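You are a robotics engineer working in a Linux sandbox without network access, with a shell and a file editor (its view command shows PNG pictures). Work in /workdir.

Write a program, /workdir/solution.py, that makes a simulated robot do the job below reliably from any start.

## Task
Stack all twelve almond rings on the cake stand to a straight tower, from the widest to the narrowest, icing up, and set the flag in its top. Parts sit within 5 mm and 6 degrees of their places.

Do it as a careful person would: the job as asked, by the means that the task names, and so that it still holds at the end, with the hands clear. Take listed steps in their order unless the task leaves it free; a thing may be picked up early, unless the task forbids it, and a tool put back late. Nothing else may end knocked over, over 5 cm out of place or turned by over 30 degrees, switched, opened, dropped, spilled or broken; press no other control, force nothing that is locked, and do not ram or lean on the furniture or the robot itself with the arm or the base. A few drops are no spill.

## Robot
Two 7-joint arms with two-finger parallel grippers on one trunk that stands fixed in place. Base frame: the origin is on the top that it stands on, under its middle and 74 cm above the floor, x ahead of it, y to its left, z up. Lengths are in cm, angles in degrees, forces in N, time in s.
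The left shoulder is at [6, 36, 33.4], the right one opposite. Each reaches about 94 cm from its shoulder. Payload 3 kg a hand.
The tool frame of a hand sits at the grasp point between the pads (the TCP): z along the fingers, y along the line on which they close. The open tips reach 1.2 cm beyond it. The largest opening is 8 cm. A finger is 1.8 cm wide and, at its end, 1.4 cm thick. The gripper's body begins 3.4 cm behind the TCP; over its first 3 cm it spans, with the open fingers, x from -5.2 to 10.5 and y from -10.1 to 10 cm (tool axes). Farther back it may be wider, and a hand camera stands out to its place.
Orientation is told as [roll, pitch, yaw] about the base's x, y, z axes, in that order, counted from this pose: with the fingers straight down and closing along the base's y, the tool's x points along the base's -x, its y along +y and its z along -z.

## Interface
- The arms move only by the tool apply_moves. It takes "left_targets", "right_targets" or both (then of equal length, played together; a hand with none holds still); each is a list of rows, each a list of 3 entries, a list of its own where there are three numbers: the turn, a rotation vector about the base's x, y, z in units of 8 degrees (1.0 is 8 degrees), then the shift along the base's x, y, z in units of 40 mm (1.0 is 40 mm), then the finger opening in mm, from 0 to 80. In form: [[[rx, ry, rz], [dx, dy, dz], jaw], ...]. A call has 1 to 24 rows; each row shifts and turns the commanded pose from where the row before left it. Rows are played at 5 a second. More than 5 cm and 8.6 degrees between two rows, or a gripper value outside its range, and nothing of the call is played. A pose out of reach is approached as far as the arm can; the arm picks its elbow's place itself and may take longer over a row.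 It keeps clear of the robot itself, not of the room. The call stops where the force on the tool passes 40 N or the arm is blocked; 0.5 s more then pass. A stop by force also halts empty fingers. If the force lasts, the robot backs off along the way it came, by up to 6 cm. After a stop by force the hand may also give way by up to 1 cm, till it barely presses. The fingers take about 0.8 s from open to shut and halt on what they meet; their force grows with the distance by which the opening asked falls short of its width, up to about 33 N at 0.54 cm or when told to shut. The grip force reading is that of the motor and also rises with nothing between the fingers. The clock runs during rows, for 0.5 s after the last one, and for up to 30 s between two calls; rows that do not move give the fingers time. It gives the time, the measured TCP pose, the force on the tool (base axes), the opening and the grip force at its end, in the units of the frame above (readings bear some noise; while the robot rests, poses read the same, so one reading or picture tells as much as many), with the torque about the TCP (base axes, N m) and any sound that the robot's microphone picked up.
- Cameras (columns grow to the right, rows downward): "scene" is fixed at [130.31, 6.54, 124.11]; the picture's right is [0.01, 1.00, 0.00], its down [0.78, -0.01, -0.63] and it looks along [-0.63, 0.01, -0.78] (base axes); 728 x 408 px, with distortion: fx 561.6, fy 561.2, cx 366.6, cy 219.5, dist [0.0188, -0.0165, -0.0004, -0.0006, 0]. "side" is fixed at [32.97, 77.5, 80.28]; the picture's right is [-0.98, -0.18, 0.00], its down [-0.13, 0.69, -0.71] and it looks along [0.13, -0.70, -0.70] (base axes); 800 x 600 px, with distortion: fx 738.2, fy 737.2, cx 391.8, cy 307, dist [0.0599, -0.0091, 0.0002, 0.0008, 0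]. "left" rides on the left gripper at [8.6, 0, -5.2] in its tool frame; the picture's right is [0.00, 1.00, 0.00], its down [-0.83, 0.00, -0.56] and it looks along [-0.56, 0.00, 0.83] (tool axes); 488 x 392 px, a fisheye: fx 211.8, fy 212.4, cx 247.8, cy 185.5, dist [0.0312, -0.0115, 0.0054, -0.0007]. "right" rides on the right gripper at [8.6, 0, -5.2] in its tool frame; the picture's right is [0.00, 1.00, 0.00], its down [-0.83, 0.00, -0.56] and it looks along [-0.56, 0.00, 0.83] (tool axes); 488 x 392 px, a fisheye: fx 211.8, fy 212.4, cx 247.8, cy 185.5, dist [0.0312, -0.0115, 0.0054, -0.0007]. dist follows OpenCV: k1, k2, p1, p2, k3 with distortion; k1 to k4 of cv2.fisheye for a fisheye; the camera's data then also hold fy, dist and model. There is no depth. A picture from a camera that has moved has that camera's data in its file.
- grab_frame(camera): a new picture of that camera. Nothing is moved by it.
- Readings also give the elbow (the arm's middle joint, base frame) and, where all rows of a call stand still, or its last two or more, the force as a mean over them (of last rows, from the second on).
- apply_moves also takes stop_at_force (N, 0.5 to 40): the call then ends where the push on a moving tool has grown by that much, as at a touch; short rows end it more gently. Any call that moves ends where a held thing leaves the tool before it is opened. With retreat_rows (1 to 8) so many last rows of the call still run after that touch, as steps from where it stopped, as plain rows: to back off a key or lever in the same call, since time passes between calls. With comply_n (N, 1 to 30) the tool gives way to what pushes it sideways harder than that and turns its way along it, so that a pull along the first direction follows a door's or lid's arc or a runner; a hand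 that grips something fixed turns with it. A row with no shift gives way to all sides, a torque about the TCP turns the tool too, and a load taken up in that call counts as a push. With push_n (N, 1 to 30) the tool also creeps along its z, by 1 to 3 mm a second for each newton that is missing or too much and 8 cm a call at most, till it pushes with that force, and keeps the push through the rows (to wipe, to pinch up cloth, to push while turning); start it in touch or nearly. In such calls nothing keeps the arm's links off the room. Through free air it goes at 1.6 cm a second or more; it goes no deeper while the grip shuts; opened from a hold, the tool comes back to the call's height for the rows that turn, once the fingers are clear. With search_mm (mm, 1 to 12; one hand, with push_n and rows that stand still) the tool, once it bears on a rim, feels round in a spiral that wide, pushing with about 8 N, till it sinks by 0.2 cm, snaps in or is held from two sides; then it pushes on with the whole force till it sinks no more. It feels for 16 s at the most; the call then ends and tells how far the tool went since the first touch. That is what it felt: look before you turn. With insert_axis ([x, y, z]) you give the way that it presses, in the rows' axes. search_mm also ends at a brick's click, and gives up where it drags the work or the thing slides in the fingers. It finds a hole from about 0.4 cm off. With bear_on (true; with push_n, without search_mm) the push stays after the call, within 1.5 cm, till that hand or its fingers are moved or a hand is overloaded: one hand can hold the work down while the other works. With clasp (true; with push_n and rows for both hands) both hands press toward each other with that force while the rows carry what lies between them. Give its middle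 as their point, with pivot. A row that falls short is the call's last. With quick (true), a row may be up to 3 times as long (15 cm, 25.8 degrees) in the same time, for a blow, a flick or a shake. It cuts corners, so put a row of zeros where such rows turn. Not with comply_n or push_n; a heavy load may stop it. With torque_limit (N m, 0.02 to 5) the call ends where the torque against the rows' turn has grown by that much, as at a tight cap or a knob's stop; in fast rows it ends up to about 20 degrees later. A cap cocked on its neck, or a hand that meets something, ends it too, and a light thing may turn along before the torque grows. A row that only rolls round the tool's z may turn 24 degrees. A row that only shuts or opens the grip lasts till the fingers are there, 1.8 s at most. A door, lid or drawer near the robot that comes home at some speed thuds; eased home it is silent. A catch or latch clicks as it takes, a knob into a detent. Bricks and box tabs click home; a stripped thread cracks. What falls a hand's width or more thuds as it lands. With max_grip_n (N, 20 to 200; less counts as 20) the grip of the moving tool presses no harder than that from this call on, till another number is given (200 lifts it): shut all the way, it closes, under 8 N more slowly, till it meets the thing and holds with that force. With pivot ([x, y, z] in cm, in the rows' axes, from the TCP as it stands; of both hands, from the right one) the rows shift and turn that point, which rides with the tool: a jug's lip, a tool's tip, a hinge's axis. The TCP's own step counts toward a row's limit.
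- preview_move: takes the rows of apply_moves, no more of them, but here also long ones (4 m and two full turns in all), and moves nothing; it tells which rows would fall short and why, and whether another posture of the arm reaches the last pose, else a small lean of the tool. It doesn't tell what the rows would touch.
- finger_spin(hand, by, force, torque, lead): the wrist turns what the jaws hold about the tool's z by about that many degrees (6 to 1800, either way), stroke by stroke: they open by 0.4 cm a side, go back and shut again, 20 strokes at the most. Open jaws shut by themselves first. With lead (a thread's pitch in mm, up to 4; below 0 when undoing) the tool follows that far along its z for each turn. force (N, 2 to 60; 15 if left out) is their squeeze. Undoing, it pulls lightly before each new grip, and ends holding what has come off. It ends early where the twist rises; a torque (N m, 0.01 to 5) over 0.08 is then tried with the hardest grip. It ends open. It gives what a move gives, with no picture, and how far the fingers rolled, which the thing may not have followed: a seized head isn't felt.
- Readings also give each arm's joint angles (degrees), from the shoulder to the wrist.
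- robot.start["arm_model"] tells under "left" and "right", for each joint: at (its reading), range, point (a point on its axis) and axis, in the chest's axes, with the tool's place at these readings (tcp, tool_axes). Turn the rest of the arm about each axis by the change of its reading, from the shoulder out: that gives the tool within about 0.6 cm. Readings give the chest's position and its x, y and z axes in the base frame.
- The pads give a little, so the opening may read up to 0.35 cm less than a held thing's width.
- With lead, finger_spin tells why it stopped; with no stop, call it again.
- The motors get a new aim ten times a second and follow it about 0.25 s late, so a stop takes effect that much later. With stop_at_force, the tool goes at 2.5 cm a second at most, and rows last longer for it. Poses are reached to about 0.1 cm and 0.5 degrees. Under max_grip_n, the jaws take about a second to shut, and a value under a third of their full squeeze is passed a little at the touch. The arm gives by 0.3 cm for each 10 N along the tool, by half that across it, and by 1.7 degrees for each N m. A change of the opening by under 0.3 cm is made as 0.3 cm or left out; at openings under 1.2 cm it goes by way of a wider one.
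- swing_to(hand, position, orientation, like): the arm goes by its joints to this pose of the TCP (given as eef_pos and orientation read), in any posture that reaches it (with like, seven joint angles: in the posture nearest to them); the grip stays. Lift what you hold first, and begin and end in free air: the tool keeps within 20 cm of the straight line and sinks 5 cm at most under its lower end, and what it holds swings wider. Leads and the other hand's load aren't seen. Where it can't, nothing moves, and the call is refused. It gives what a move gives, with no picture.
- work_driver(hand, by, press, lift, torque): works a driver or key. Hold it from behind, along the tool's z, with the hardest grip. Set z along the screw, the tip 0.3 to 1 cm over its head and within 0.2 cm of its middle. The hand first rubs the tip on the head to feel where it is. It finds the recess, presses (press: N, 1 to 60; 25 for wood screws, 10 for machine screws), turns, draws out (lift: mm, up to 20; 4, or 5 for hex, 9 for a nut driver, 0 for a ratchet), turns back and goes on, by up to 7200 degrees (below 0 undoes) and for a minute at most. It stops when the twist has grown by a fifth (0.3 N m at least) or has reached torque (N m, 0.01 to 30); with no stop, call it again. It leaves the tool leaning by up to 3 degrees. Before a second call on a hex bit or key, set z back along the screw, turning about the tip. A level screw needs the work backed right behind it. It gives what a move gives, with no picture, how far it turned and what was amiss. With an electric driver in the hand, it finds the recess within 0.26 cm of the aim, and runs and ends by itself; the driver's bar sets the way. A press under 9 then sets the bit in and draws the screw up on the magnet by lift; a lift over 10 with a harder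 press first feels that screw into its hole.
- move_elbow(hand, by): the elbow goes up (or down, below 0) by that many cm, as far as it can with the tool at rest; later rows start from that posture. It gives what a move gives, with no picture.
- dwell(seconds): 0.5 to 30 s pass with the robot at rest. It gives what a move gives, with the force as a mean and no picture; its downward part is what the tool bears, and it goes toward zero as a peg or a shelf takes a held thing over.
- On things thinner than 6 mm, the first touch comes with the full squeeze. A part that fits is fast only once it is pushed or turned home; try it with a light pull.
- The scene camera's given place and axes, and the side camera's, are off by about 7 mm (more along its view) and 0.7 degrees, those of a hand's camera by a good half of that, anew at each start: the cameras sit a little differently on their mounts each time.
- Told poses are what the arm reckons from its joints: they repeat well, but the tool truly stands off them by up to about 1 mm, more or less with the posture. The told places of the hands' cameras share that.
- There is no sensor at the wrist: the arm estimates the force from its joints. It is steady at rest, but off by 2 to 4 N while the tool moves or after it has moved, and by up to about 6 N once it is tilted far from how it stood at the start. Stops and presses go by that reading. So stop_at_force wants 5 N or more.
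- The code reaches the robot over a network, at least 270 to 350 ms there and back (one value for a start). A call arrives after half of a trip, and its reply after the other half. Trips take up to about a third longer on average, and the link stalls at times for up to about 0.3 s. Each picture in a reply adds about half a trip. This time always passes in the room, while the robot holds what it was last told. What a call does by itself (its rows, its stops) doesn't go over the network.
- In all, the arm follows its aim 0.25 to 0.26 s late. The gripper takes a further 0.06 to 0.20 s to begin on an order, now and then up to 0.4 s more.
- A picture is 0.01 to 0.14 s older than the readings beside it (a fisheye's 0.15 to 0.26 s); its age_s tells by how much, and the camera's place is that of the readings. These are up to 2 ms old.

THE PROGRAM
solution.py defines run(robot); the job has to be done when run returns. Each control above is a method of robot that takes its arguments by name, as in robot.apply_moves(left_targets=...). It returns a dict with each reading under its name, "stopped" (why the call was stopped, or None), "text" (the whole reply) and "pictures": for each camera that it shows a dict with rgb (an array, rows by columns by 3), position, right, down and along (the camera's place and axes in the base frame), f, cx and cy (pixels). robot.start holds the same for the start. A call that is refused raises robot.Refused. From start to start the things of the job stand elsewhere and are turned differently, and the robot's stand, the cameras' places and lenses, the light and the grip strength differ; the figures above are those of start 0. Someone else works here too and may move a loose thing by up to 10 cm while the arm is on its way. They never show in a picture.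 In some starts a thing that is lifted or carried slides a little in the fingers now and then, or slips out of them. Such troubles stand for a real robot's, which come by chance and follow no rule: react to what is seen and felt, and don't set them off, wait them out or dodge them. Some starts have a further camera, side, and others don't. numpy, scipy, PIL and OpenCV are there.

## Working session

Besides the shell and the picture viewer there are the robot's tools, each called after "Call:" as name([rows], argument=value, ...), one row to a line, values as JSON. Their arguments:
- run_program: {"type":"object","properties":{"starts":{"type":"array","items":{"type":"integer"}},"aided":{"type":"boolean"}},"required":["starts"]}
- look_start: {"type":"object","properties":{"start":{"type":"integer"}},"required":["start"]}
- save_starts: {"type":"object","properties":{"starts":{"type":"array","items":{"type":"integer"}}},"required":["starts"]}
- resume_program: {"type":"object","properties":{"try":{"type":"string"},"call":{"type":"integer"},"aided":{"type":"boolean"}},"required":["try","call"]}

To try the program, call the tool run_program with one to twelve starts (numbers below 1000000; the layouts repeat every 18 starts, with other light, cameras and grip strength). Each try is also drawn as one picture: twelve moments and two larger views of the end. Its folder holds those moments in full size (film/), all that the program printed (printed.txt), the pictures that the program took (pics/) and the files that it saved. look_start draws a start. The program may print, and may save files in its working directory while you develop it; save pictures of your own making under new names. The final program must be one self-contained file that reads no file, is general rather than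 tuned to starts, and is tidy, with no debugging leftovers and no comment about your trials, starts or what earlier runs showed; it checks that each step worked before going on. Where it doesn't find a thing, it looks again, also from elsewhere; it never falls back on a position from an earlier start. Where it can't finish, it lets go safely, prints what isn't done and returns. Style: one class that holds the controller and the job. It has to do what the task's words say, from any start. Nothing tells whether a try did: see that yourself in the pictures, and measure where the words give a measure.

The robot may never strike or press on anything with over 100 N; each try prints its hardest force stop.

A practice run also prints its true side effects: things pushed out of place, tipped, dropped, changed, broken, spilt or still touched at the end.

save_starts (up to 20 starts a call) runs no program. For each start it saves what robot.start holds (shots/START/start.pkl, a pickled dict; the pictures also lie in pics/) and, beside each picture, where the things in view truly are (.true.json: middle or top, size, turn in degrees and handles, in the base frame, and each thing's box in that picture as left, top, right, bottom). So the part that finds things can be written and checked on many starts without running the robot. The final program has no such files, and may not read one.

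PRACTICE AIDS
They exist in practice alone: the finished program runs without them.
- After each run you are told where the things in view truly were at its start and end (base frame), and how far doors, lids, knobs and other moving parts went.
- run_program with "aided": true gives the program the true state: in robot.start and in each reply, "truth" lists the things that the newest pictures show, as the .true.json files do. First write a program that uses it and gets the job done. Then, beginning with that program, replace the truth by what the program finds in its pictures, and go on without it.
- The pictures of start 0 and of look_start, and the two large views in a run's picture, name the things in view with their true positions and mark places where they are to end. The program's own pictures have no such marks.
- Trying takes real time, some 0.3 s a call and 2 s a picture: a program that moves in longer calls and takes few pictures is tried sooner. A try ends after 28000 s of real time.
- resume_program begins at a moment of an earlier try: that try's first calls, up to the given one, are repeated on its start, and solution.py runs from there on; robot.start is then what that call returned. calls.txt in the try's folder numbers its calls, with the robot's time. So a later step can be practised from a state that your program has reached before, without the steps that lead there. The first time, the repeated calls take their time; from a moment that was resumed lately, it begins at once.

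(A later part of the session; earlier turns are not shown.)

```bash
cd /workdir/dev; wc -l p1_vision.py p2_job.py; cat mk.sh; cat p1_vision.py
```

```text
  595 p1_vision.py
  815 p2_job.py
 1410 total
#!/bin/bash
cd /workdir/dev
if [ "$1" = final ]; then cat p1_vision.py p2_job.py > ../solution.py; else cat p1_vision.py p2_job.py p3_dev.py $1 > ../solution.py; fi
python3 -c "import ast;ast.parse(open('/workdir/solution.py').read())" && wc -l ../solution.py
"""Stacks twelve almond rings on the cake stand and sets the flag in the top.

All things are measured with a hand camera: a ring by its zigzag of icing, the
stand by its two blue circles, the flag by its marzipan foot and its cross.
Lengths are in cm and angles in degrees; a pose is a 4 x 4 matrix in the base frame.
"""
from contextlib import suppress
from functools import lru_cache
from itertools import cycle, product
from types import SimpleNamespace

import cv2
import numpy as np
from scipy.ndimage import maximum_filter1d
from scipy.spatial import ConvexHull
from scipy.spatial.transform import Rotation

# Rings. The frame of a ring lies in its middle, with z toward the icing.
DIAMETERS = [round(14.0 - 0.8 * k, 1) for k in range(12)]
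RING_HEIGHT = 1.3
WALL = 1.6
TRAY_FLOOR = 0.4
ICING_PITCH = 1.85
# Half a tooth of icing, from its inner tip outward: radius from the ring's edge, and height.
ICING_RADIUS = [-1.07, -0.975, -0.62, -0.235, 0.0, 0.02, 0.0]
ICING_HEIGHT = [0.655, 0.655, 0.655, 0.54, 0.23, -0.2, -0.35]
TOOTH_SAMPLES = 12

# Cake stand. Its frame lies in the middle of its top.
STAND_RADIUS = 9.5
STAND_TOP = 3.4
STAND_CIRCLES = (7.41, 9.01)
STAND = "stand"

# Flag. Its frame lies in the middle of the marzipan, with z up the stick and x along the cloth.
MARZIPAN_RADIUS = 1.56
MARZIPAN_HALF_HEIGHT = 1.1
MARZIPAN_ROUNDING = 0.62
PEG_TIP = 1.57
PEG_SINKS = 1.0
STICK_TOP = 6.03
STICK_WIDTH = 0.25
CLOTH_X = (0.15, 4.9)
CLOTH_Z = (2.8, 5.75)
FLAG_HEIGHT = TRAY_FLOOR + PEG_TIP
FLAG = "flag"

# Hand, in the tool frame.
TOOL_DOWN = np.diag([-1.0, 1.0, -1.0])
FINGER_TIP = 1.2
FINGER_HALF_WIDTH = 0.9
FINGER_THICKNESS = 1.4
PALM = -3.4
CAMERA = np.array([8.6, 0.0, -5.2])
CAMERA_AXIS = np.array([-0.56, 0.0, 0.83])
SIDES = ("left", "right")

# Handling.
WIDEST_HELD_OUTSIDE = 7.6
GRIP_FORCE = 12.0
GRIP_RANGE = (5.0, 18.0)
PINCH_FORCE = 1.6
PINCH_STROKE = 2.35
PAD_STIFFNESS = 60.0
TIP_ROOM = 0.2
HOVER = 1.5
OVERLOOK = 9.0
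SIDE_ROOM = 2.5
LOAD_ROOM = 1.0
HEAD_ROOM = 1.3
DETOURS = (0, -3, 3, -6, 6, -9, 9, -12, 12, -15, 15)
MOST_TRIES = 8
# How far a part may be seen off its place: sideways, in height and in tilt.
RING_TOLERANCES = (0.35, 0.7, 4.0)
FLAG_TOLERANCES = (0.5, 0.7, 4.0)

# Scores from which a thing counts as seen.
RING_CLEAR = 0.85
RING_SEEN = 0.7
RING_FOLLOWED = 0.62
STAND_SEEN = 0.7
STAND_FOLLOWED = 0.5
CLOTH_SEEN = 0.3

MAP_CELL = 0.125
UP = np.array([0.0, 0.0, 1.0])


# ---------------------------------------------------------------- geometry

def turn(vector):
    """Rotation matrix of a rotation vector in degrees."""
    return Rotation.from_rotvec(vector, degrees=True).as_matrix()


def turn_between(start, end):
    """Rotation vector in degrees that takes one rotation matrix to another."""
    return Rotation.from_matrix(end @ start.T).as_rotvec(degrees=True)


def frame(position=(0, 0, 0), rotation=np.eye(3)):
    pose = np.eye(4)
    pose[:3, :3], pose[:3, 3] = rotation, position
    return pose


def shifted(pose, shift):
    return frame(pose[:3, 3] + shift, pose[:3, :3])


def backed(pose, distance):
    """A tool pose drawn back along its fingers."""
    return pose @ frame(-UP * distance)


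def tipped(pose, angles):
    """The pose tipped by each of these angles, toward all sides."""
    return [pose @ frame(rotation=turn(heading(direction) * angle))
            for angle in angles for direction in np.arange(0, 360, 600 / max(angle, 1))]


def placed(pose, points):
    return points @ pose[:3, :3].T + pose[:3, 3]


def heading(angle):
    """Level unit vectors at these angles from the x axis."""
    angle = np.radians(angle)
    return np.stack([np.cos(angle), np.sin(angle), np.zeros_like(angle)], -1)


def bearing(vector):
    return np.degrees(np.arctan2(vector[1], vector[0]))


def wrapped(angle):
    return (angle + 180) % 360 - 180


def unit(vectors):
    return vectors / (np.linalg.norm(vectors, axis=-1, keepdims=True) + 1e-12)


def tilt_of(pose):
    return np.degrees(np.arccos(np.clip(pose[2, 2], -1, 1)))


def levelled(pose):
    """The pose with its z axis turned upright by the shortest way."""
    return frame(pose[:3, 3], turn(unit(np.cross(pose[:3, 2], UP)) * tilt_of(pose)) @ pose[:3, :3])


def level_distance(a, b):
    return np.linalg.norm(a[:2, 3] - b[:2, 3])


def alike(a, b, distance, angle):
    """Whether two poses are within a distance and an angle of each other."""
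    return np.linalg.norm(a[:3, 3] - b[:3, 3]) < distance and np.linalg.norm(turn_between(a[:3, :3], b[:3, :3])) < angle


def grid(*values):
    return np.array(list(product(*values)), float)


# ---------------------------------------------------------------- pictures

def blurred(image, sigma):
    return cv2.GaussianBlur(image, (0, 0), sigma)


def make_view(picture, tool, opening):
    """A hand camera's picture with maps of its white lines on brown, its blue lines on white and its colours."""
    red, green, blue = (picture["rgb"][..., k].astype(np.float32) for k in range(3))
    disc = cv2.getStructuringElement(cv2.MORPH_ELLIPSE, (9, 9))
    light = blurred(red, 3) + 15
    warmth = cv2.morphologyEx(blurred((red - blue) / (red + 10), 0.7), cv2.MORPH_CLOSE, disc)
    brown = np.clip(0.5 + warmth / 0.1, 0, 1)
    white = np.clip((0.45 - warmth) / 0.15, 0, 1)
    fine_red, fine_blue = (blurred(channel, 0.8) - blurred(channel, 2) for channel in (red, blue))
    icing = 3.6 * brown * (fine_blue - np.clip(1 - blurred(warmth, 2), 0.4, 1) * fine_red) / light
    circles = 2 * white * (blurred(red, 2.5) - blurred(red, 1)) / light
    red, green, blue = (blurred(channel, 0.7) for channel in (red, green, blue))
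    total = red + green + blue + 20
    rosiness = red + blue - 2 * green
    pink = (rosiness > np.maximum(0.11 * total, 16)) & (blue - green > -0.05 * total) & (red > blue)
    pink &= rosiness > 0.5 * cv2.dilate(rosiness * pink, np.ones((7, 7)))
    view = SimpleNamespace(
        told_centre=np.array(picture["position"], float),
        told_axes=np.array([picture["right"], picture["down"], picture["along"]], float),
        focal=np.array([picture["f"], picture["fy"]]), middle=np.array([picture["cx"], picture["cy"]]),
        distortion=np.array(picture["dist"], float), size=np.array(red.shape[::-1]), tool=tool, opening=opening,
        icing=icing, circles=circles, red=red,
        pink=cv2.morphologyEx(pink.astype(np.uint8), cv2.MORPH_OPEN, np.ones((3, 3))),
        blue=np.clip(((blue - red) / total + 0.02) / 0.14, 0, 1),
        yellow=np.clip((2 * green - red - blue) / total / 0.1, 0, 1))
    return mounted(view, np.zeros(6))


def mounted(view, mount):
    """Corrects a view for how the camera sits on its mount (a turn and a shift in its own axes)."""
    view.centre = view.told_centre + mount[3:] @ view.told_axes
    view.axes = turn(mount[:3]).T @ view.told_axes
    return view


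def project(view, points):
    local = (points - view.centre) @ view.axes.T
    off_axis = np.hypot(local[..., 0], local[..., 1]) + 1e-9
    angle = np.minimum(np.arctan2(off_axis, local[..., 2]), 1.6)
    bent = angle * np.polyval(np.r_[view.distortion[::-1], 1], angle ** 2)
    return local[..., :2] * (bent / off_axis)[..., None] * view.focal + view.middle


def ray(view, pixel):
    plane = (np.asarray(pixel, float) - view.middle) / view.focal
    bent = angle = np.linalg.norm(plane)
    for _ in range(6):
        angle = bent / np.polyval(np.r_[view.distortion[::-1], 1], angle ** 2)
    return np.r_[unit(plane) * np.sin(angle), np.cos(angle)] @ view.axes


def lookup(image, pixels):
    """Interpolated values of an image at a two-dimensional array of pixels."""
    return cv2.remap(image, pixels.astype(np.float32), None, cv2.INTER_LINEAR)


def in_picture(view, pixels, border=4):
    inside = ((pixels >= border) & (pixels < view.size - border)).all(-1)
    return inside & (np.linalg.norm(pixels - view.middle, axis=-1) < 0.485 * view.size[0] - border)


def in_sight(view, points, screens=()):
    """Which points show in the picture, hidden neither by the hand nor by the (diameter, pose) rings."""
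    seen = in_picture(view, project(view, points))
    to_tool = np.linalg.inv(view.tool)
    eye = placed(to_tool, view.centre)
    sight = placed(to_tool, points) - eye + 1e-9
    half = view.opening / 2
    boxes = [((-6, -10.5, -15), (2.4, 10.5, PALM + 0.2))]
    for side in (-1, 1):
        boxes.append(((-1, side * (half - 0.05), -1.2), (1, side * (half + 1.55), 1.3)))
        boxes.append(((-1.2, side * (half + 0.5), PALM), (1.2, side * (half + 2.9), -0.6)))
    for box in boxes:
        cuts = (np.array(box)[:, None] - eye) / sight
        enter, leave = cuts.min(0).max(-1), cuts.max(0).min(-1)
        seen &= (enter > leave) | (enter > 1) | (leave < 0)
    for diameter, pose in screens:
        to_ring = np.linalg.inv(pose)
        eye = placed(to_ring, view.centre)
        sight = placed(to_ring, points) - eye
        for height in (-0.45, 0.0, 0.5):
            share = (height - eye[2]) / (sight[:, 2] + 1e-9)
            radius = np.linalg.norm(eye[:2] + share[:, None] * sight[:, :2], axis=1)
            seen &= (share < 0) | (share > 1) | (abs(radius - (diameter - WALL) / 2) > WALL / 2 + 0.05)
    return seen


def plane_map(view, image, plane, half_span):
    """The image as it looks on a square of the plane's x and y; nil where that is out of the picture."""
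    steps = np.arange(-round(half_span / MAP_CELL), round(half_span / MAP_CELL) + 1) * MAP_CELL
    x, y = np.meshgrid(steps, steps)
    pixels = project(view, placed(plane, np.stack([x, y, np.zeros_like(x)], -1)))
    return lookup(image, pixels) * in_picture(view, pixels), steps


# ---------------------------------------------------------------- line patterns: icing and circles

def teeth_of(diameter):
    return round(np.pi * diameter / ICING_PITCH)


@lru_cache(None)
def icing_pattern(diameter):
    """Points along a ring's icing, with the points halfway between its lines as 'blank'."""
    teeth = teeth_of(diameter)
    knots = np.linspace(0, 0.5, len(ICING_RADIUS))

    def curve(phase):
        fold = abs(phase % 1 - 0.5)
        radius = diameter / 2 + np.interp(fold, knots, ICING_RADIUS)
        return radius[:, None] * heading(phase * 360 / teeth) + np.interp(fold, knots, ICING_HEIGHT)[:, None] * UP

    phase = (np.arange(teeth * TOOTH_SAMPLES) + 0.5) / TOOTH_SAMPLES
    points = curve(phase)
    outward = heading(phase * 360 / teeth)
    normals = unit(points - outward * (diameter - WALL) / 2 + points[:, 2:] * UP)
    gap = np.where(abs(phase % 1 - 0.5) < 0.25, np.round(phase), np.floor(phase) + 0.5)
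    blank = np.linalg.norm(points[:, :2], axis=1)[:, None] * heading(gap * 360 / teeth) + points[:, 2:] * UP
    return SimpleNamespace(image="icing", points=points, tangents=unit(curve(phase + 0.01) - points),
                           normals=normals, blank=blank, group=np.floor(phase).astype(int))


@lru_cache(None)
def stand_pattern():
    angles = np.tile(np.arange(0.0, 360, 3), 2)
    radii = np.repeat(STAND_CIRCLES, len(angles) // 2)[:, None]
    return SimpleNamespace(image="circles", points=radii * heading(angles), tangents=heading(angles + 90),
                           normals=np.tile(UP, (len(angles), 1)), blank=np.mean(STAND_CIRCLES) * heading(angles),
                           group=(angles // 15).astype(int))


def facing(view, pattern, pose, screens):
    points = placed(pose, pattern.points)
    toward = (unit(view.centre - points) * (pattern.normals @ pose[:3, :3].T)).sum(1)
    return np.flatnonzero((toward > 0.25) & in_sight(view, points, screens))


def trace(view, pattern, pose, reach, screens=()):
    """Looks across the pattern's lines for their crests: the points that found one, its pixel and direction."""
    index = facing(view, pattern, pose, screens)
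    if not len(index):
        return np.zeros((0, 3)), np.zeros((0, 2)), np.zeros((0, 2))
    points = placed(pose, pattern.points[index])
    pixels = project(view, points)
    across = unit(project(view, points + 0.02 * pattern.tangents[index] @ pose[:3, :3].T) - pixels)[:, ::-1] * [1, -1]
    offsets = np.arange(-reach, reach + 0.1, 0.5)
    profile = lookup(getattr(view, pattern.image), pixels[:, None] + offsets[:, None] * across[:, None])
    crest = np.argmax(profile * (1 - 0.3 * (offsets / reach) ** 2), 1).clip(1, len(offsets) - 2)
    before, top, after = (profile[np.arange(len(index)), crest + k] for k in (-1, 0, 1))
    bend = np.maximum(2 * top - before - after, 1e-6)
    found = (top > 0.07) & (abs(after - before) < 3 * bend)
    pixels += (offsets[crest] + 0.25 * (after - before) / bend)[:, None] * across
    return pattern.points[index][found], pixels[found], across[found]


def misfit(view, points, pixels, across):
    """Distances in pixels of points from their crests, and how they change as the points move."""
    now = project(view, points)
    slopes = [((project(view, points + 1e-3 * axis) - now) * across).sum(1) * 1e3 for axis in np.eye(3)]
    return ((now - pixels) * across).sum(1), np.stack(slopes, 1)


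def motion_slopes(slopes, levers, rotation):
    """Slopes for a turn in degrees and a shift, both in the axes of the given rotation."""
    return np.hstack([np.radians(np.cross(levers, slopes)) @ rotation, slopes @ rotation])


def robust_step(errors, slopes, drift, spread, scale):
    """Least-squares step that discounts stray errors and keeps the drift within its spread."""
    step = np.zeros(len(spread))
    stiffness = (0.7 / np.asarray(spread)) ** 2
    for _ in range(4):
        weighted = slopes.T / (1 + ((errors + slopes @ step) / scale) ** 2)
        step = -np.linalg.solve(weighted @ slopes + np.diag(stiffness), weighted @ errors + stiffness * drift)
    return step


def fit_pose(view, pattern, guess, spread, screens=()):
    """Moves a pose till the pattern's lines lie on their crests in the picture."""
    pose = guess
    for reach in (4, 3, 2, 1.5, 1.5):
        local, pixels, across = trace(view, pattern, pose, reach, screens)
        if len(local) < 12:
            break
        points = placed(pose, local)
        errors, slopes = misfit(view, points, pixels, across)
        moved = np.linalg.inv(guess) @ pose
        drift = np.r_[turn_between(np.eye(3), moved[:3, :3]), moved[:3, 3]]
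        step = robust_step(errors, motion_slopes(slopes, points - pose[:3, 3], pose[:3, :3]), drift, spread, reach / 3)
        pose = pose @ frame(step[3:], turn(step[:3]))
    return pose


def match(view, pattern, pose, screens=(), least_shown=0.2):
    """The share of the pattern's lines that stands out, from -1 to 1; nil where too little of it is in sight."""
    index = facing(view, pattern, pose, screens)
    groups = np.bincount(pattern.group[index], minlength=pattern.group.max() + 1) >= 4
    if groups.sum() < max(3, least_shown * len(groups)):
        return 0.0
    pixels = project(view, placed(pose, np.stack([pattern.points[index], pattern.blank[index]])))
    line, blank = lookup(getattr(view, pattern.image), pixels)
    return float(np.clip((line - blank) / 0.04, -1, 1).mean())


def closeness(view, pattern, pose, screens=()):
    """The share of the pattern's points in sight that lie right on a crest."""
    local, pixels, across = trace(view, pattern, pose, 2, screens)
    points = placed(pose, local)
    errors = ((project(view, points) - pixels) * across).sum(1)
    close = abs(errors) < 0.5 + 0.03 * view.focal[0] / np.linalg.norm(points - view.centre, axis=1)
    return close.sum() / max(len(facing(view, pattern, pose, screens)), 1)


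def peaks(response, steps, count, border):
    """The strongest local maxima of a map that keep a distance from its border, as (size, x, y, value)."""
    within = abs(steps) <= steps[-1] - border
    size = (abs(response) * within * within[:, None]).astype(np.float32)
    rows, columns = np.nonzero((size >= cv2.dilate(size, np.ones((9, 9)))) & (size > 0))
    order = np.argsort(-size[rows, columns])[:count]
    return [(size[r, c], steps[c], steps[r], response[r, c]) for r, c in zip(rows[order], columns[order])]


def polar_cells(radius):
    steps = np.arange(-round(radius / MAP_CELL), round(radius / MAP_CELL) + 1) * MAP_CELL
    return np.hypot(steps, steps[:, None]), np.arctan2(steps[:, None], steps)


def correlate(image, kernel):
    kernel = (kernel / abs(kernel).sum()).astype(np.float32)
    return cv2.filter2D(image.astype(np.float32), -1, kernel, borderType=cv2.BORDER_CONSTANT)


def ring_guesses(icing_map, steps, plane, diameter, count):
    """Poses on a plane where the icing has this ring's number of teeth, as (strength, pose)."""
    teeth = teeth_of(diameter)
    radius, angle = polar_cells(diameter / 2)
    inward = radius - diameter / 2
    weight = np.cos(np.interp(inward, ICING_RADIUS[:5], np.arange(5) * np.pi / 6)) * (inward > -1.2) * (inward < -0.1)
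    response = (correlate(icing_map, weight * np.cos(teeth * angle))
                + 1j * correlate(icing_map, weight * np.sin(teeth * angle)))
    return [(size, plane @ frame((x, y, -ICING_HEIGHT[0]), turn(UP * np.angle(-value, deg=True) / teeth)))
            for size, x, y, value in peaks(response, steps, count, diameter / 2)]


def fit_ring(view, diameter, guess, screens=(), least_shown=0.2):
    """How well a ring matches near a guess, and its pose."""
    pattern = icing_pattern(diameter)
    pose = fit_pose(view, pattern, guess, (15, 15, 20, 2, 2, 1), screens)
    score = match(view, pattern, pose, screens, least_shown)
    return (score + closeness(view, pattern, pose, screens)) / 2 if score > 0 else 0.0, pose


def refit_ring(view, diameter, guess, screens=(), least_shown=0.2):
    """Like fit_ring, but starts again from nudged poses while the match is poor."""
    best = fit_ring(view, diameter, guess, screens, least_shown)
    for nudge in np.random.default_rng(0).normal(size=(24, 6)):
        if best[0] > RING_CLEAR:
            break
        nudged = best[1] @ frame(0.12 * nudge[:3], turn(1.5 * nudge[3:]))
        best = max(best, fit_ring(view, diameter, nudged, screens, least_shown), key=lambda fit: fit[0])
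    return best


def best_ring_fit(view, diameter, guesses, screens=(), least_shown=0.2):
    """The best score and pose that a ring has near any of these guesses."""
    fits = sorted((fit_ring(view, diameter, pose, screens, least_shown) for pose in guesses), key=lambda fit: -fit[0])
    fits = [refit_ring(view, diameter, pose, screens, least_shown) for _, pose in fits[:3]]
    return max(fits, key=lambda fit: fit[0], default=(0.0, frame()))


def follow_ring(view, diameter, expected, others, screens=()):
    """The score and pose of a ring near where it is expected or, if it isn't clearly there, near the other poses."""
    fit = refit_ring(view, diameter, expected, screens)
    if fit[0] > RING_CLEAR:
        return fit
    return max(fit, best_ring_fit(view, diameter, others, screens), key=lambda fit: fit[0])


def find_ring(view, diameter, around, span, screens=(), least_shown=0.2):
    """Searches for a ring within a span of each of the given poses, in their planes."""
    guesses = []
    for pose in around:
        plane = pose @ frame(UP * ICING_HEIGHT[0])
        guesses += ring_guesses(*plane_map(view, view.icing, plane, diameter / 2 + span), plane, diameter, 2)
    guesses.sort(key=lambda guess: -guess[0])
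    return best_ring_fit(view, diameter, [pose for _, pose in guesses[:30]], screens, least_shown)


def resting_poses(diameter, near, floor):
    """Poses in which a ring can rest on a floor near a point, level or leaning on something."""
    return [shifted(pose, (x, y, floor + RING_HEIGHT / 2 + diameter / 2 * np.sin(np.radians(tilt_of(pose)))))
            for x, y in grid((-7, 0, 7), (-7, 0, 7)) for pose in tipped(frame((*near[:2], 0)), (0, 12, 24, 36, 48))]


def fit_stand(view, guess, screens=(), height_spread=0.005):
    pose = fit_pose(view, stand_pattern(), guess, (0.001, 0.001, 0.001, 2, 2, height_spread), screens)
    return match(view, stand_pattern(), pose, screens), pose


def find_stand(view, middle, span):
    """Searches for the stand at three heights, since a camera that isn't yet checked sees it too high or low."""
    radius, _ = polar_cells(STAND_RADIUS)
    lines, gap = (sum(np.exp(-((radius - r) / 0.2) ** 2) for r in radii)
                  for radii in (STAND_CIRCLES, [np.mean(STAND_CIRCLES)]))
    fits = []
    for height in (0, -0.8, 0.8):
        plane = frame((middle[0], middle[1], STAND_TOP + height))
        circle_map, steps = plane_map(view, view.circles, plane, span + STAND_RADIUS)
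        response = np.maximum(correlate(circle_map, lines - 2 * gap), 0)
        fits += [fit_stand(view, shifted(plane, (x, y, 0)), height_spread=1)
                 for _, x, y, _ in peaks(response, steps, 3, STAND_RADIUS)]
    return max(fits, key=lambda fit: fit[0], default=(0.0, None))


def fit_mount(stand, sightings):
    """The camera's mount and the stand's pose that make (view, traced circles) sightings agree, and the error left."""
    mount, spread = np.zeros(6), np.array([1, 1, 1, 0.7, 0.7, 0.7, 3, 3, 0.001, 2, 2, 1])
    for scale in (6, 3, 1, 0.6, 0.5, 0.5):
        errors, slopes = [], []
        for view, (local, pixels, across) in sightings:
            points = placed(stand, local)
            error, slope = misfit(mounted(view, mount), points, pixels, across)
            errors.append(error)
            slopes.append(np.hstack([-motion_slopes(slope, points - view.centre, view.told_axes.T),
                                     motion_slopes(slope, points - stand[:3, 3], stand[:3, :3])]))
        errors = np.concatenate(errors)
        step = robust_step(errors, np.vstack(slopes), np.r_[mount, np.zeros(6)], spread, scale)
        mount, stand = mount + step[:6], stand @ frame(step[9:], turn(step[6:9]))
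    return mount, stand, float(np.median(abs(errors)))


# ---------------------------------------------------------------- the flag

OUTLINE_DIRECTIONS = heading(np.arange(0.0, 360, 15))[:, :2]
UPRIGHT = turn(np.arange(0.0, 360, 5)[:, None] * UP)


@lru_cache(None)
def marzipan_surface():
    arc = heading(np.arange(-90.0, 91, 15) + 1e-6)
    radius = MARZIPAN_RADIUS - MARZIPAN_ROUNDING * (1 - arc[:, 0])
    height = np.sign(arc[:, 1]) * (MARZIPAN_HALF_HEIGHT - MARZIPAN_ROUNDING) + MARZIPAN_ROUNDING * arc[:, 1]
    return (radius[:, None, None] * heading(np.arange(0.0, 360, 10)) + height[:, None, None] * UP).reshape(-1, 3)


def pink_blobs(view):
    """Roundish pink patches that lie wholly in the picture, as (rough middle in space, outline).

    An outline tells how far the patch reaches in each direction. It is NaN where the cloth may hide the edge.
    """
    count, labels = cv2.connectedComponents(cv2.dilate(view.pink, np.ones((11, 11))))
    near_cloth = cv2.dilate(np.maximum(view.blue, view.yellow), np.ones((7, 7))) > 0.8
    blobs = []
    for patch in range(1, count):
        pixels = np.argwhere(labels * view.pink == patch)[:, ::-1]
        if len(pixels) < 60 or not in_picture(view, pixels, 2).all():
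            continue
        reach = pixels @ OUTLINE_DIRECTIONS.T
        outline = reach.max(0) + 0.3
        widths = outline[:12] + outline[12:]
        middle = OUTLINE_DIRECTIONS.T @ outline / 12
        rims = [ray(view, middle + direction * widths[k % 12] / 2) for k, direction in enumerate(OUTLINE_DIRECTIONS)]
        sine = np.percentile(np.linalg.norm(np.cross(rims, ray(view, middle)), axis=1), 75)
        columns, rows = pixels[reach.argmax(0)].T
        outline[near_cloth[rows, columns]] = np.nan
        if widths.min() > 0.45 * widths.max() and len(pixels) > 0.5 * widths.mean() ** 2 and np.isnan(outline).sum() < 16:
            blobs.append((view.centre + ray(view, middle) * MARZIPAN_RADIUS / sine, outline))
    return blobs


def fit_marzipan(outlines, guess, spread):
    """Shifts the flag's pose till the marzipan has these (view, outline); also gives the error in pixels."""
    def errors_at(pose):
        points = placed(pose, marzipan_surface())
        errors = np.concatenate([(project(view, points) @ OUTLINE_DIRECTIONS.T).max(0) - outline
                                 for view, outline in outlines])
        return errors[np.isfinite(errors)]

    pose = guess
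    for scale in (8, 3, 1, 0.7, 0.7):
        errors = errors_at(pose)
        slopes = np.stack([(errors_at(shifted(pose, 0.01 * axis)) - errors) / 0.01 for axis in np.eye(3)], 1)
        pose = shifted(pose, robust_step(errors, slopes, pose[:3, 3] - guess[:3, 3], spread, scale))
    return pose, float(np.median(abs(errors_at(pose))))


@lru_cache(None)
def cloth_points(count):
    """About this many points on the blue fields of the cloth, on its yellow cross and just outside it."""
    shares = np.random.default_rng(0).uniform((-0.12, -0.2), (1.12, 1.2), (count, 2))
    points = np.insert((CLOTH_X[0], CLOTH_Z[0]) + shares * np.ptp((CLOTH_X, CLOTH_Z), axis=1), 1, 0, axis=1)
    inside = (abs(shares - 0.5) < 0.5).all(1)
    cross = inside & (abs(shares - (6 / 16, 5 / 10)) < (1 / 16, 1 / 10)).any(1)
    return points[inside & ~cross], points[cross], points[~inside]


def cloth_scores(views, position, rotations, count):
    """How like the flag's cloth the pictures look for each of these rotations, from about 0 to 1."""
    scores = np.zeros(len(rotations))
    for view in views:
        fields, cross, outside = (project(view, position + points @ rotations.transpose(0, 2, 1))
                                  for points in cloth_points(count))
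        scores += (lookup(view.blue, fields).mean(1) + 0.5 * lookup(view.yellow - view.blue, cross).mean(1)
                   - 0.7 * lookup(view.blue, outside).mean(1))
    return scores / (1.5 * len(views))


def fit_cloth(views, position, rotations):
    """The flag's pose about its marzipan, searched for near these rotations, and its score."""
    scores = cloth_scores(views, position, rotations, 60)
    for step, kept, count in ((5, 40, 100), (2.5, 20, 200), (1.2, 8, 600), (0.6, 4, 1500), (0.6, 2, 1500)):
        nudges = turn(grid(*[(-step, 0, step)] * 3))
        rotations = (nudges[:, None] @ rotations[np.argsort(-scores)[:kept]]).reshape(-1, 3, 3)
        scores = cloth_scores(views, position, rotations, count)
    return frame(position, rotations[np.argmax(scores)]), float(scores.max())


def fit_flag(outlines, middle):
    """The flag's pose from (view, outline) of its marzipan, the cloth's score, and the outlines' error."""
    views = [view for view, _ in outlines]
    pose, _ = fit_marzipan(outlines, frame(middle), (9, 9, 9))
    pose, _ = fit_cloth(views, pose[:3, 3], np.vstack([UPRIGHT, Rotation.random(12000, random_state=0).as_matrix()]))
    pose, error = fit_marzipan(outlines, pose, (9, 9, 9))
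    return *fit_cloth(views, pose[:3, 3], pose[None, :3, :3]), error
```

```bash
cd /workdir/dev; sed -n 1,420p p2_job.py
```

```text
# ---------------------------------------------------------------- the hand and the room it needs

def hand_rotation(yaw, lean=0.0, roll=0.0):
    """Fingers down at this yaw; a lean above nil lifts the camera's side, a roll tips the hand sideways."""
    return turn(UP * yaw) @ turn((roll, lean, 0.0)) @ TOOL_DOWN


def hand_angles(rotation):
    """The yaw, lean and roll of a hand's rotation."""
    upright = levelled(frame(rotation=rotation @ TOOL_DOWN))[:3, :3]
    roll, lean, _ = turn_between(np.eye(3), upright.T @ rotation @ TOOL_DOWN)
    return np.array([bearing(upright[:, 0]), lean, roll])


def finger_points(opening):
    faces = opening / 2 + np.array([0.0, FINGER_THICKNESS])
    tips = grid((-FINGER_HALF_WIDTH, 0, FINGER_HALF_WIDTH), np.r_[faces, -faces], [FINGER_TIP])
    return np.vstack([tips, grid((-1.2, 1.2), (-opening / 2 - 2.9, opening / 2 + 2.9), [-0.6])])


@lru_cache(None)
def body_points():
    """Points on the underside of the palm, the camera and the wrist."""
    palm = grid(np.arange(-4.5, 3.1, 1.5), np.linspace(-10, 10, 14), [PALM])
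    camera = grid(np.arange(4.5, 10.6, 1.5), (-1.5, 0, 1.5), [PALM])
    return np.vstack([palm, camera, 8 * heading(np.arange(0.0, 360, 15)) - 13 * UP])


def ring_points(diameter):
    return diameter / 2 * heading(np.arange(0.0, 360, 15)) - RING_HEIGHT / 2 * UP


def flag_points():
    foot = MARZIPAN_RADIUS * heading(np.arange(0.0, 360, 45)) - MARZIPAN_HALF_HEIGHT * UP
    cloth = grid(np.linspace(0, CLOTH_X[1], 7), [0], CLOTH_Z)
    return np.vstack([foot, cloth, np.linspace(-PEG_TIP, STICK_TOP, 9)[:, None] * UP])


def ring_obstacle(diameter, pose):
    """An obstacle is an upright tube: x, y, the radius and half the thickness of its wall, and its top."""
    top = pose[2, 3] + RING_HEIGHT / 2 + diameter / 2 * np.sin(np.radians(max(0, tilt_of(pose) - 3)))
    return pose[0, 3], pose[1, 3], (diameter - WALL) / 2, WALL / 2, top


def gaps(poses, points, obstacles):
    """How far each point of a body lies beside each obstacle and above it, in each of the body's poses."""
    world = np.einsum("nij,pj->npi", poses[:, :3, :3], points) + poses[:, None, :3, 3]
    radius = np.hypot(world[..., :1] - obstacles[:, 0], world[..., 1:2] - obstacles[:, 1])
    return abs(radius - obstacles[:, 2]) - obstacles[:, 3], world[..., 2:] - obstacles[:, 4]


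def clearance(poses, points, obstacles):
    return np.maximum(*gaps(poses, points, obstacles)).min((1, 2))


def lift_needed(poses, points, side_room, obstacles):
    """By how much each pose has to rise for a body to pass above the obstacles that are near it."""
    beside, above = gaps(poses, points, obstacles)
    return np.where(beside < side_room, HEAD_ROOM - above, 0).max((1, 2)).clip(0)


def tightness(room, least, ample):
    """A cost that is nil for ample room and grows to 1 at the least room; less is ruled out."""
    return np.where(room < least, np.inf, np.clip((ample - room) / (ample - least), 0, 1) ** 2)


def held_width(diameter):
    """The opening at which the pads touch a ring: round its outside if it is small, else across its wall."""
    return diameter - 0.04 if diameter <= WIDEST_HELD_OUTSIDE else WALL + 0.02


def ring_grips(diameter):
    """Ways to take a ring, as tool poses in its frame."""
    poses = []
    radii = [0] if diameter <= WIDEST_HELD_OUTSIDE else np.array([-1, 1]) * (diameter - WALL - 0.08) / 2
    for yaw, lean in product(np.arange(0.0, 360, 10), (-14, -7, 0, 14, 28, 42)):
        rotation = hand_rotation(yaw, lean)
        height = TIP_ROOM - RING_HEIGHT / 2 - (finger_points(0)[:12] @ rotation[2]).min()
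        poses += [frame(heading(yaw + 90) * radius + UP * height, rotation) for radius in radii]
    return np.array(poses)


def ring_openings(diameter):
    """Choices of (opening, least room beside the fingers, cost) for going down on a ring."""
    width = held_width(diameter)
    if diameter <= WIDEST_HELD_OUTSIDE:
        return [(min(8.0, width + 1.3), 0.1, 0.0), (min(8.0, width + 0.45), 0.0, 1.5)]
    return [(width + 0.8, 0.1, 0.0), (width + 0.17, -0.2, 3.0)]


def flag_grips():
    """Ways to take the flag, as (tool pose in its frame, width): by its stick or, lying flat, by its marzipan."""
    leans = [(180, lean) for lean in range(0, 71, 14)] + [(0, lean) for lean in range(-56, 15, 14)]
    grips = [(frame(UP * 4.2, hand_rotation(yaw, lean)), STICK_WIDTH) for yaw, lean in leans]
    return grips + [(backed(frame(UP * 0.7, hand_rotation(yaw, 76)), 0.4), 2 * MARZIPAN_RADIUS)
                    for yaw in range(60, 301, 10)]


def rim_risk(view, poses, opening, diameter, ring):
    """From 0 to 1, how likely the fingers outside a ring are to land on the dark rim of its tray."""
    faces = opening / 2 + np.arange(0.3, 2.2, 0.3)
    points = np.einsum("nij,pj->npi", poses[:, :3, :3], grid((-1.2, 0, 1.2), np.r_[faces, -faces], [0.9]))
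    points += poses[:, None, :3, 3]
    outside = np.linalg.norm(points[..., :2] - ring[:2, 3], axis=-1) > diameter / 2 + 0.6
    seen = in_sight(view, points.reshape(-1, 3), [(diameter, ring)]).reshape(outside.shape) & outside
    if not seen.any():
        return np.zeros(len(poses))
    brightness = lookup(view.red, project(view, points))
    darkest = np.where(seen, brightness / np.percentile(brightness[seen], 75), 1).min(1)
    unseen = 1 - seen.sum(1) / np.maximum(outside.sum(1), 1)
    return np.maximum(np.clip((0.65 - darkest) / 0.25, 0, 1), 0.4 * unseen)


# ---------------------------------------------------------------- the job

def label(name):
    return f"{name} cm ring" if name in DIAMETERS else name


def sits_right(name, pose, place):
    error = pose[:3, 3] - place
    print(f"The {label(name)} is {np.linalg.norm(error):.2f} cm and {tilt_of(pose):.1f} degrees off its place.")
    tolerances = FLAG_TOLERANCES if name == FLAG else RING_TOLERANCES
    return np.less([np.hypot(*error[:2]), abs(error[2]), tilt_of(pose)], tolerances).all()


class Setback(Exception):
    """A step didn't work; the job goes on from what is seen next."""


class CakeBuilder:
    """Controls the arm that works, keeps track of where the things are, and does the job."""

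    def __init__(self, robot):
        self.robot = robot
        self.reading = robot.start
        self.side = None
        self.aim = None
        self.opening = None
        self.mounts = {side: np.zeros(6) for side in SIDES}
        self.view = None
        self.stand = None
        self.tower = []
        self.loose = {}
        self.last_seen = {}
        self.flag = None
        self.flag_is_set = False
        self.snags = []
        self.unreached = []
        self.load = None
        self.tries = 0

    # ------------------------------------------------------------ arm

    def use(self, side):
        self.side = side
        self.aim, self.opening = self.tool(), min(self.read("width"), 8.0)

    def read(self, name):
        return self.reading[f"{self.side}_{name}"]

    def tool(self):
        rotation = Rotation.from_euler("xyz", self.read("orientation"), degrees=True)
        return frame(self.read("eef_pos"), rotation.as_matrix() @ TOOL_DOWN)

    def shoulder(self, side=None):
        return np.array(self.robot.start["arm_model"][side or self.side]["point"][0]) * (1, 1, 0)

    def easy_yaw(self, position):
        """The yaw at which the wrist is amid its range, with the hand at this position."""
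        arm = self.robot.start["arm_model"][self.side]
        return bearing(position - self.shoulder()) + np.sign(arm["axis"][6][2]) * np.mean(arm["range"][6])

    def twist(self, pose):
        return wrapped(hand_angles(pose[:3, :3])[0] - self.easy_yaw(pose[:3, 3]))

    def crowding(self, poses):
        """By how much the wrist and the palm are too near the feet of the arms and of the trunk."""
        other = SIDES[1 - SIDES.index(self.side)]
        feet = np.array([(*self.shoulder()[:2], 0, 14, 99), (*self.shoulder(other)[:2], 0, 0, 99), (0, 0, 0, -6, 99)])
        wrist = gaps(poses, np.array([-25 * UP]), feet)[0].min((1, 2))
        palm = gaps(poses, body_points()[:-24], feet)[0].min((1, 2))
        return np.maximum(0, 23 - wrist) + 3 * np.maximum(0, 12.5 - palm)

    def strain(self, poses):
        """A cost for tool poses that twist the wrist far, lean the hand, weren't reached before or crowd the robot."""
        costs = [(self.twist(pose) / 100) ** 4 + (180 - tilt_of(pose)) / 7
                 + 5 * sum(alike(pose, other, 10, 15) for other in self.unreached) for pose in poses]
        return costs + self.crowding(poses)

    def effort(self, poses):
        """The strain of tool poses, with a cost for the turn that leads there."""
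        turning = np.array([abs(self.twist(pose) - self.twist(self.tool())) for pose in poses]) / 90
        return self.strain(poses) + turning

    def rows(self, poses, pace=np.inf, turn_pace=np.inf):
        rows, last = [], self.aim
        for pose in poses:
            shift, rotation = pose[:3, 3] - last[:3, 3], turn_between(last[:3, :3], pose[:3, :3])
            count = int(max(np.linalg.norm(shift) / pace, np.linalg.norm(rotation) / turn_pace)) + 1
            rows += count * [[list(rotation / count / 8), list(shift / count / 4), 10 * self.opening]]
            last = pose
        return rows

    def still(self, count):
        return count * [[[0, 0, 0], [0, 0, 0], 10 * self.opening]]

    def play(self, rows, **options):
        """Plays rows and checks that the tool followed. The aim is kept within the arm's own play of the tool."""
        position, rotation = self.aim[:3, 3], self.aim[:3, :3]
        for row in rows:
            position, rotation = position + 4 * np.array(row[1]), turn(8 * np.array(row[0])) @ rotation
        self.reading = self.robot.apply_moves(**{f"{self.side}_targets": rows}, **options)
        tool = self.tool()
        lag, turn_lag = position - tool[:3, 3], turn_between(tool[:3, :3], rotation)
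        self.aim = frame(tool[:3, 3] + lag.clip(-0.06, 0.06), turn(turn_lag.clip(-0.3, 0.3)) @ tool[:3, :3])
        if self.reading["stopped"]:
            raise Setback(f"the move was cut short ({self.reading['stopped']})")
        if np.linalg.norm(lag) > 0.7:
            self.unreached.append(frame(position, rotation))
            raise Setback("the arm didn't reach its aim")

    def move(self, *poses, pace=3.5, **options):
        """Moves the tool through the poses in straight lines."""
        rows = self.rows(poses, pace, 8.0) + self.still(1)
        for first in range(0, len(rows), 24):
            self.play(rows[first:first + 24], **options)

    def rise(self, height, pace=3.5):
        self.move(shifted(self.aim, UP * height), pace=pace)

    def set_fingers(self, opening, wait=3):
        self.opening = float(np.clip(opening, 0, 8))
        self.play(self.still(wait), max_grip_n=20)
        return self.read("width"), self.read("finger_force")

    def obstacles(self, without=None):
        rings = self.tower + [(diameter, pose) for diameter, (_, pose) in self.loose.items()]
        tubes = [(0, 0, 0, 1000, 0), *self.snags, *(ring_obstacle(*ring) for ring in rings if ring[0] != without)]
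        if self.stand is not None:
            tubes.append((*self.stand[:2, 3], 0, STAND_RADIUS, STAND_TOP))
        if self.flag is not None and without != FLAG:
            tubes += [(x, y, 0, 0.5, z + 0.2) for x, y, z in placed(self.flag.pose, flag_points())]
            tubes.append((*self.flag.pose[:2, 3], 0, MARZIPAN_RADIUS, self.flag.pose[2, 3] + MARZIPAN_HALF_HEIGHT))
            if self.flag.cloth_score < CLOTH_SEEN:
                tubes.append((*self.flag.pose[:2, 3], 0, CLOTH_X[1], self.flag.pose[2, 3] + STICK_TOP))
        return np.array(tubes, float)

    def route(self, goal, detour=0.0):
        """Poses that lead to the goal on an arc round the shoulder, with the hand and its load above all things."""
        def polar(pose):
            out = pose[:3, 3] - self.shoulder()
            return np.r_[np.hypot(*out[:2]), bearing(out), out[2], self.twist(pose), hand_angles(pose[:3, :3])[1:]]

        start = self.aim
        first, last = polar(start), polar(goal)
        count = int(max((level_distance(start, goal) + abs(detour)) / 2.6, np.linalg.norm((last - first)[3:]) / 6)) + 2
        aside = detour * unit(np.cross(UP, goal[:3, 3] - start[:3, 3]))
        poses = []
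        for share in np.linspace(0, 1, count):
            radius, angle, height, twist, lean, roll = first + share * (last - first)
            position = self.shoulder() + radius * heading(angle) + height * UP + aside * np.sin(np.pi * share)
            poses.append(frame(position, hand_rotation(twist + self.easy_yaw(position), lean, roll)))
        poses = np.array(poses)
        parts = [(body_points(), SIDE_ROOM), (finger_points(self.opening), SIDE_ROOM)]
        if self.load:
            parts.append((placed(self.load.pose, self.load.points), LOAD_ROOM))
            poses[:, 2, 3] = min(start[2, 3], goal[2, 3])
        heights = poses[:, 2, 3] + np.max([lift_needed(poses, *part, self.obstacles()) for part in parts], axis=0)
        heights = np.r_[start[2, 3], maximum_filter1d(heights, 3), goal[2, 3]]
        heights = np.minimum(np.maximum.accumulate(heights[1:-1]), np.maximum.accumulate(heights[-2:0:-1])[::-1])
        poses[:, 2, 3] = heights
        if start[2, 3] > heights[0]:
            poses[0] = start
        return [*poses, goal]

    def in_reach(self, goal, *beyond, detour=0.0):
        route = self.route(goal, detour)
        rows = self.rows([*route[:-1:len(route) // 16 + 1], goal, *beyond])
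        return "every row is in reach" in self.robot.preview_move(**{f"{self.side}_targets": rows})["text"]

    def cheapest(self, costs, reachable):
        """The index of the cheapest choice that is reachable(index); setbacks shuffle the costs."""
        costs = costs + 0.7 * self.tries * np.random.default_rng(self.tries).random(len(costs))
        for index in np.argsort(costs)[:120]:
            if np.isfinite(costs[index]) and reachable(index):
                return index
        raise Setback("no clear pose is in reach")

    def travel(self, goal):
        self.move(*self.route(goal))

    def carry_low(self, goal):
        """Travels with a load on the route that keeps it lowest, and over what is known to be table."""
        known = [*self.last_seen.values(), *(self.shoulder(side) for side in SIDES)]
        edges = ConvexHull(np.array(known)[:, :2], qhull_options="QJ").equations
        routes, costs = [np.array(self.route(goal, detour)) for detour in DETOURS], []
        for poses in routes:
            x, y, z = (poses @ self.load.pose)[:, :3, 3].T
            overhang = np.maximum(edges @ [x, y, np.ones_like(x)], 0).max()
            costs.append(np.hypot(np.diff(x), np.diff(y)) @ z[1:] ** 2 / 50 + 10 * overhang + self.crowding(poses).sum())
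        self.move(*routes[self.cheapest(np.array(costs), lambda index: self.in_reach(goal, detour=DETOURS[index]))])

    def take_arm(self, side):
        """Parks the other arm high up on its own side, out of the way."""
        self.use(SIDES[1 - SIDES.index(side)])
        outward = 15 * np.sign(self.shoulder()[1])
        self.travel(frame(self.shoulder() + 65 * heading(outward) + 35 * UP, hand_rotation(outward)))
        self.use(side)
        self.opening = 2.4

    # ------------------------------------------------------------ looking

    def look(self):
        picture = self.robot.grab_frame(camera=self.side)["pictures"][self.side]
        self.view = mounted(make_view(picture, self.tool(), self.read("width")), self.mounts[self.side])
        return self.view

    def look_down_at(self, point, height, twists=(0, -50, 50, -100, 100)):
        """Takes a picture from above a point, or from as near to there as the arm gets."""
        inward = unit((self.shoulder() + (30, 0, 0) - point) * (1, 1, 0))
        poses = []
        for offset, twist in product((0, 7, 14), twists):
            camera = np.r_[point[:2], height] + offset * inward
            rotation = hand_rotation(self.easy_yaw(camera) + twist, 20)
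            poses.append(frame(camera - rotation @ CAMERA, rotation))
        poses = np.array(poses)
        costs = np.arange(len(poses)) + 2 * self.crowding(poses) + tightness(self.hand_room(poses), 1.5, 2)
        self.travel(poses[self.cheapest(costs, lambda index: self.in_reach(poses[index]))])
        return self.look()

    def hand_room(self, poses):
        return clearance(poses, np.vstack([body_points(), finger_points(self.opening)]), self.obstacles())

    def note_rings(self, view, span):
        """Updates the loose rings from a picture."""
        plane = frame((*view.tool[:2, 3], TRAY_FLOOR + RING_HEIGHT))
        icing_map, steps = plane_map(view, view.icing, plane, span)
        sightings = []
        for diameter in DIAMETERS[len(self.tower):]:
            guesses = [pose for _, pose in ring_guesses(icing_map, steps, plane, diameter, 3)]
            if diameter in self.loose:
                pose = self.loose[diameter][1]
                near = np.linalg.norm(pose[:3, 3] - view.centre) < 28
                if near and in_sight(view, placed(pose, ring_points(diameter) + UP), self.tower).all():
                    del self.loose[diameter]
                    guesses.append(pose)
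            for guess in guesses:
                score, pose = fit_ring(view, diameter, guess, self.tower, least_shown=0.75)
                if score > 0.5 and np.linalg.norm(pose[:3, 3] - view.centre) < 24:
                    score, pose = refit_ring(view, diameter, pose, self.tower, least_shown=0.75)
                sightings.append((score, pose, diameter))
        for sighting in sorted(sightings, key=lambda sighting: -sighting[0]):
            self.note_ring(*sighting)

    def note_ring(self, score, pose, diameter):
        """Records a sighting unless a better one stands for that ring, or for one of a like size at that spot."""
        rivals = [other for other, (_, place) in self.loose.items()
                  if other == diameter or (abs(other - diameter) < 2 and level_distance(pose, place) < 2.5)]
        if score > max([RING_SEEN] + [self.loose[other][0] for other in rivals]):
            self.loose = {other: ring for other, ring in self.loose.items() if other not in rivals}
            self.loose[diameter] = score, pose
            self.last_seen[diameter] = pose[:3, 3]

    def note_fallen_ring(self, view, diameter, near):
        """Looks near a point for a ring that leans on other things or lies on them."""
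        for floor in (TRAY_FLOOR, TRAY_FLOOR + RING_HEIGHT, STAND_TOP):
            if diameter not in self.loose:
                score, pose = find_ring(view, diameter, resting_poses(diameter, near, floor), 4.5, self.tower, 0.5)
                if not self.tower or level_distance(pose, self.stand) > 2.5:
                    self.note_ring(score, pose, diameter)

    def note_flag(self, view):
        """Updates the flag from a picture that shows its marzipan over the stand or at the height of the trays."""
        for middle, outline in pink_blobs(view):
            distance = np.linalg.norm(middle - view.centre)
            if abs(middle[2] - FLAG_HEIGHT) < 0.15 * distance < 7:
                middle[2] = FLAG_HEIGHT
            elif self.stand is None or level_distance(frame(middle), self.stand) > STAND_RADIUS:
                continue
            pose, error = fit_marzipan([(view, outline)], frame(middle), (9, 9, 0.01))
            pose, score = fit_cloth([view], pose[:3, 3], UPRIGHT)
            moved = self.flag is None or level_distance(pose, self.flag.pose) > 1.5
            if error < 2.5 and (moved or score > min(self.flag.cloth_score, 2 * CLOTH_SEEN)):
                self.record_flag(pose, score)

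    def record_flag(self, pose, cloth_score):
        self.flag, self.last_seen[FLAG] = SimpleNamespace(pose=pose, cloth_score=cloth_score), pose[:3, 3]

    def note_all(self, view, span=34):
        self.note_rings(view, span)
        self.note_flag(view)
        if self.stand is None:
            score, pose = find_stand(view, view.tool[:3, 3], span)
            if score > STAND_SEEN:
                self.stand = frame((*pose[:2, 3], STAND_TOP))
                self.last_seen[STAND] = pose[:3, 3]

    def knows(self, name):
        return {STAND: self.stand is not None, FLAG: self.flag is not None}.get(name, name in self.loose)

    def search(self, name):
        """Looks over the table for a thing, spot by spot outward from where it was last seen."""
        near = self.last_seen.get(name, self.last_seen.get(STAND, np.array([40.0, 0, 0])))
        spots = np.vstack([np.zeros((1, 3)), 22 * heading(np.arange(45.0, 360, 90)),
                           26 * heading(np.arange(0.0, 360, 90)), 44 * heading(np.arange(0.0, 360, 30))]) + near
        if name in self.last_seen:
            spots = np.insert(spots, 1, near + 9 * heading(np.arange(0.0, 360, 120)), axis=0)
        for spot in spots:
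            if self.knows(name):
                return
            if spot[0] < 4 or min(np.linalg.norm((spot - self.shoulder(side))[:2]) for side in SIDES) < 10:
                continue
            with suppress(Setback):
                view = self.look_down_at(spot, 30 + RING_HEIGHT * max(0, len(self.tower) - 8))
                self.note_all(view)
                if name in DIAMETERS and name in self.last_seen:
                    self.note_fallen_ring(view, name, spot)
```

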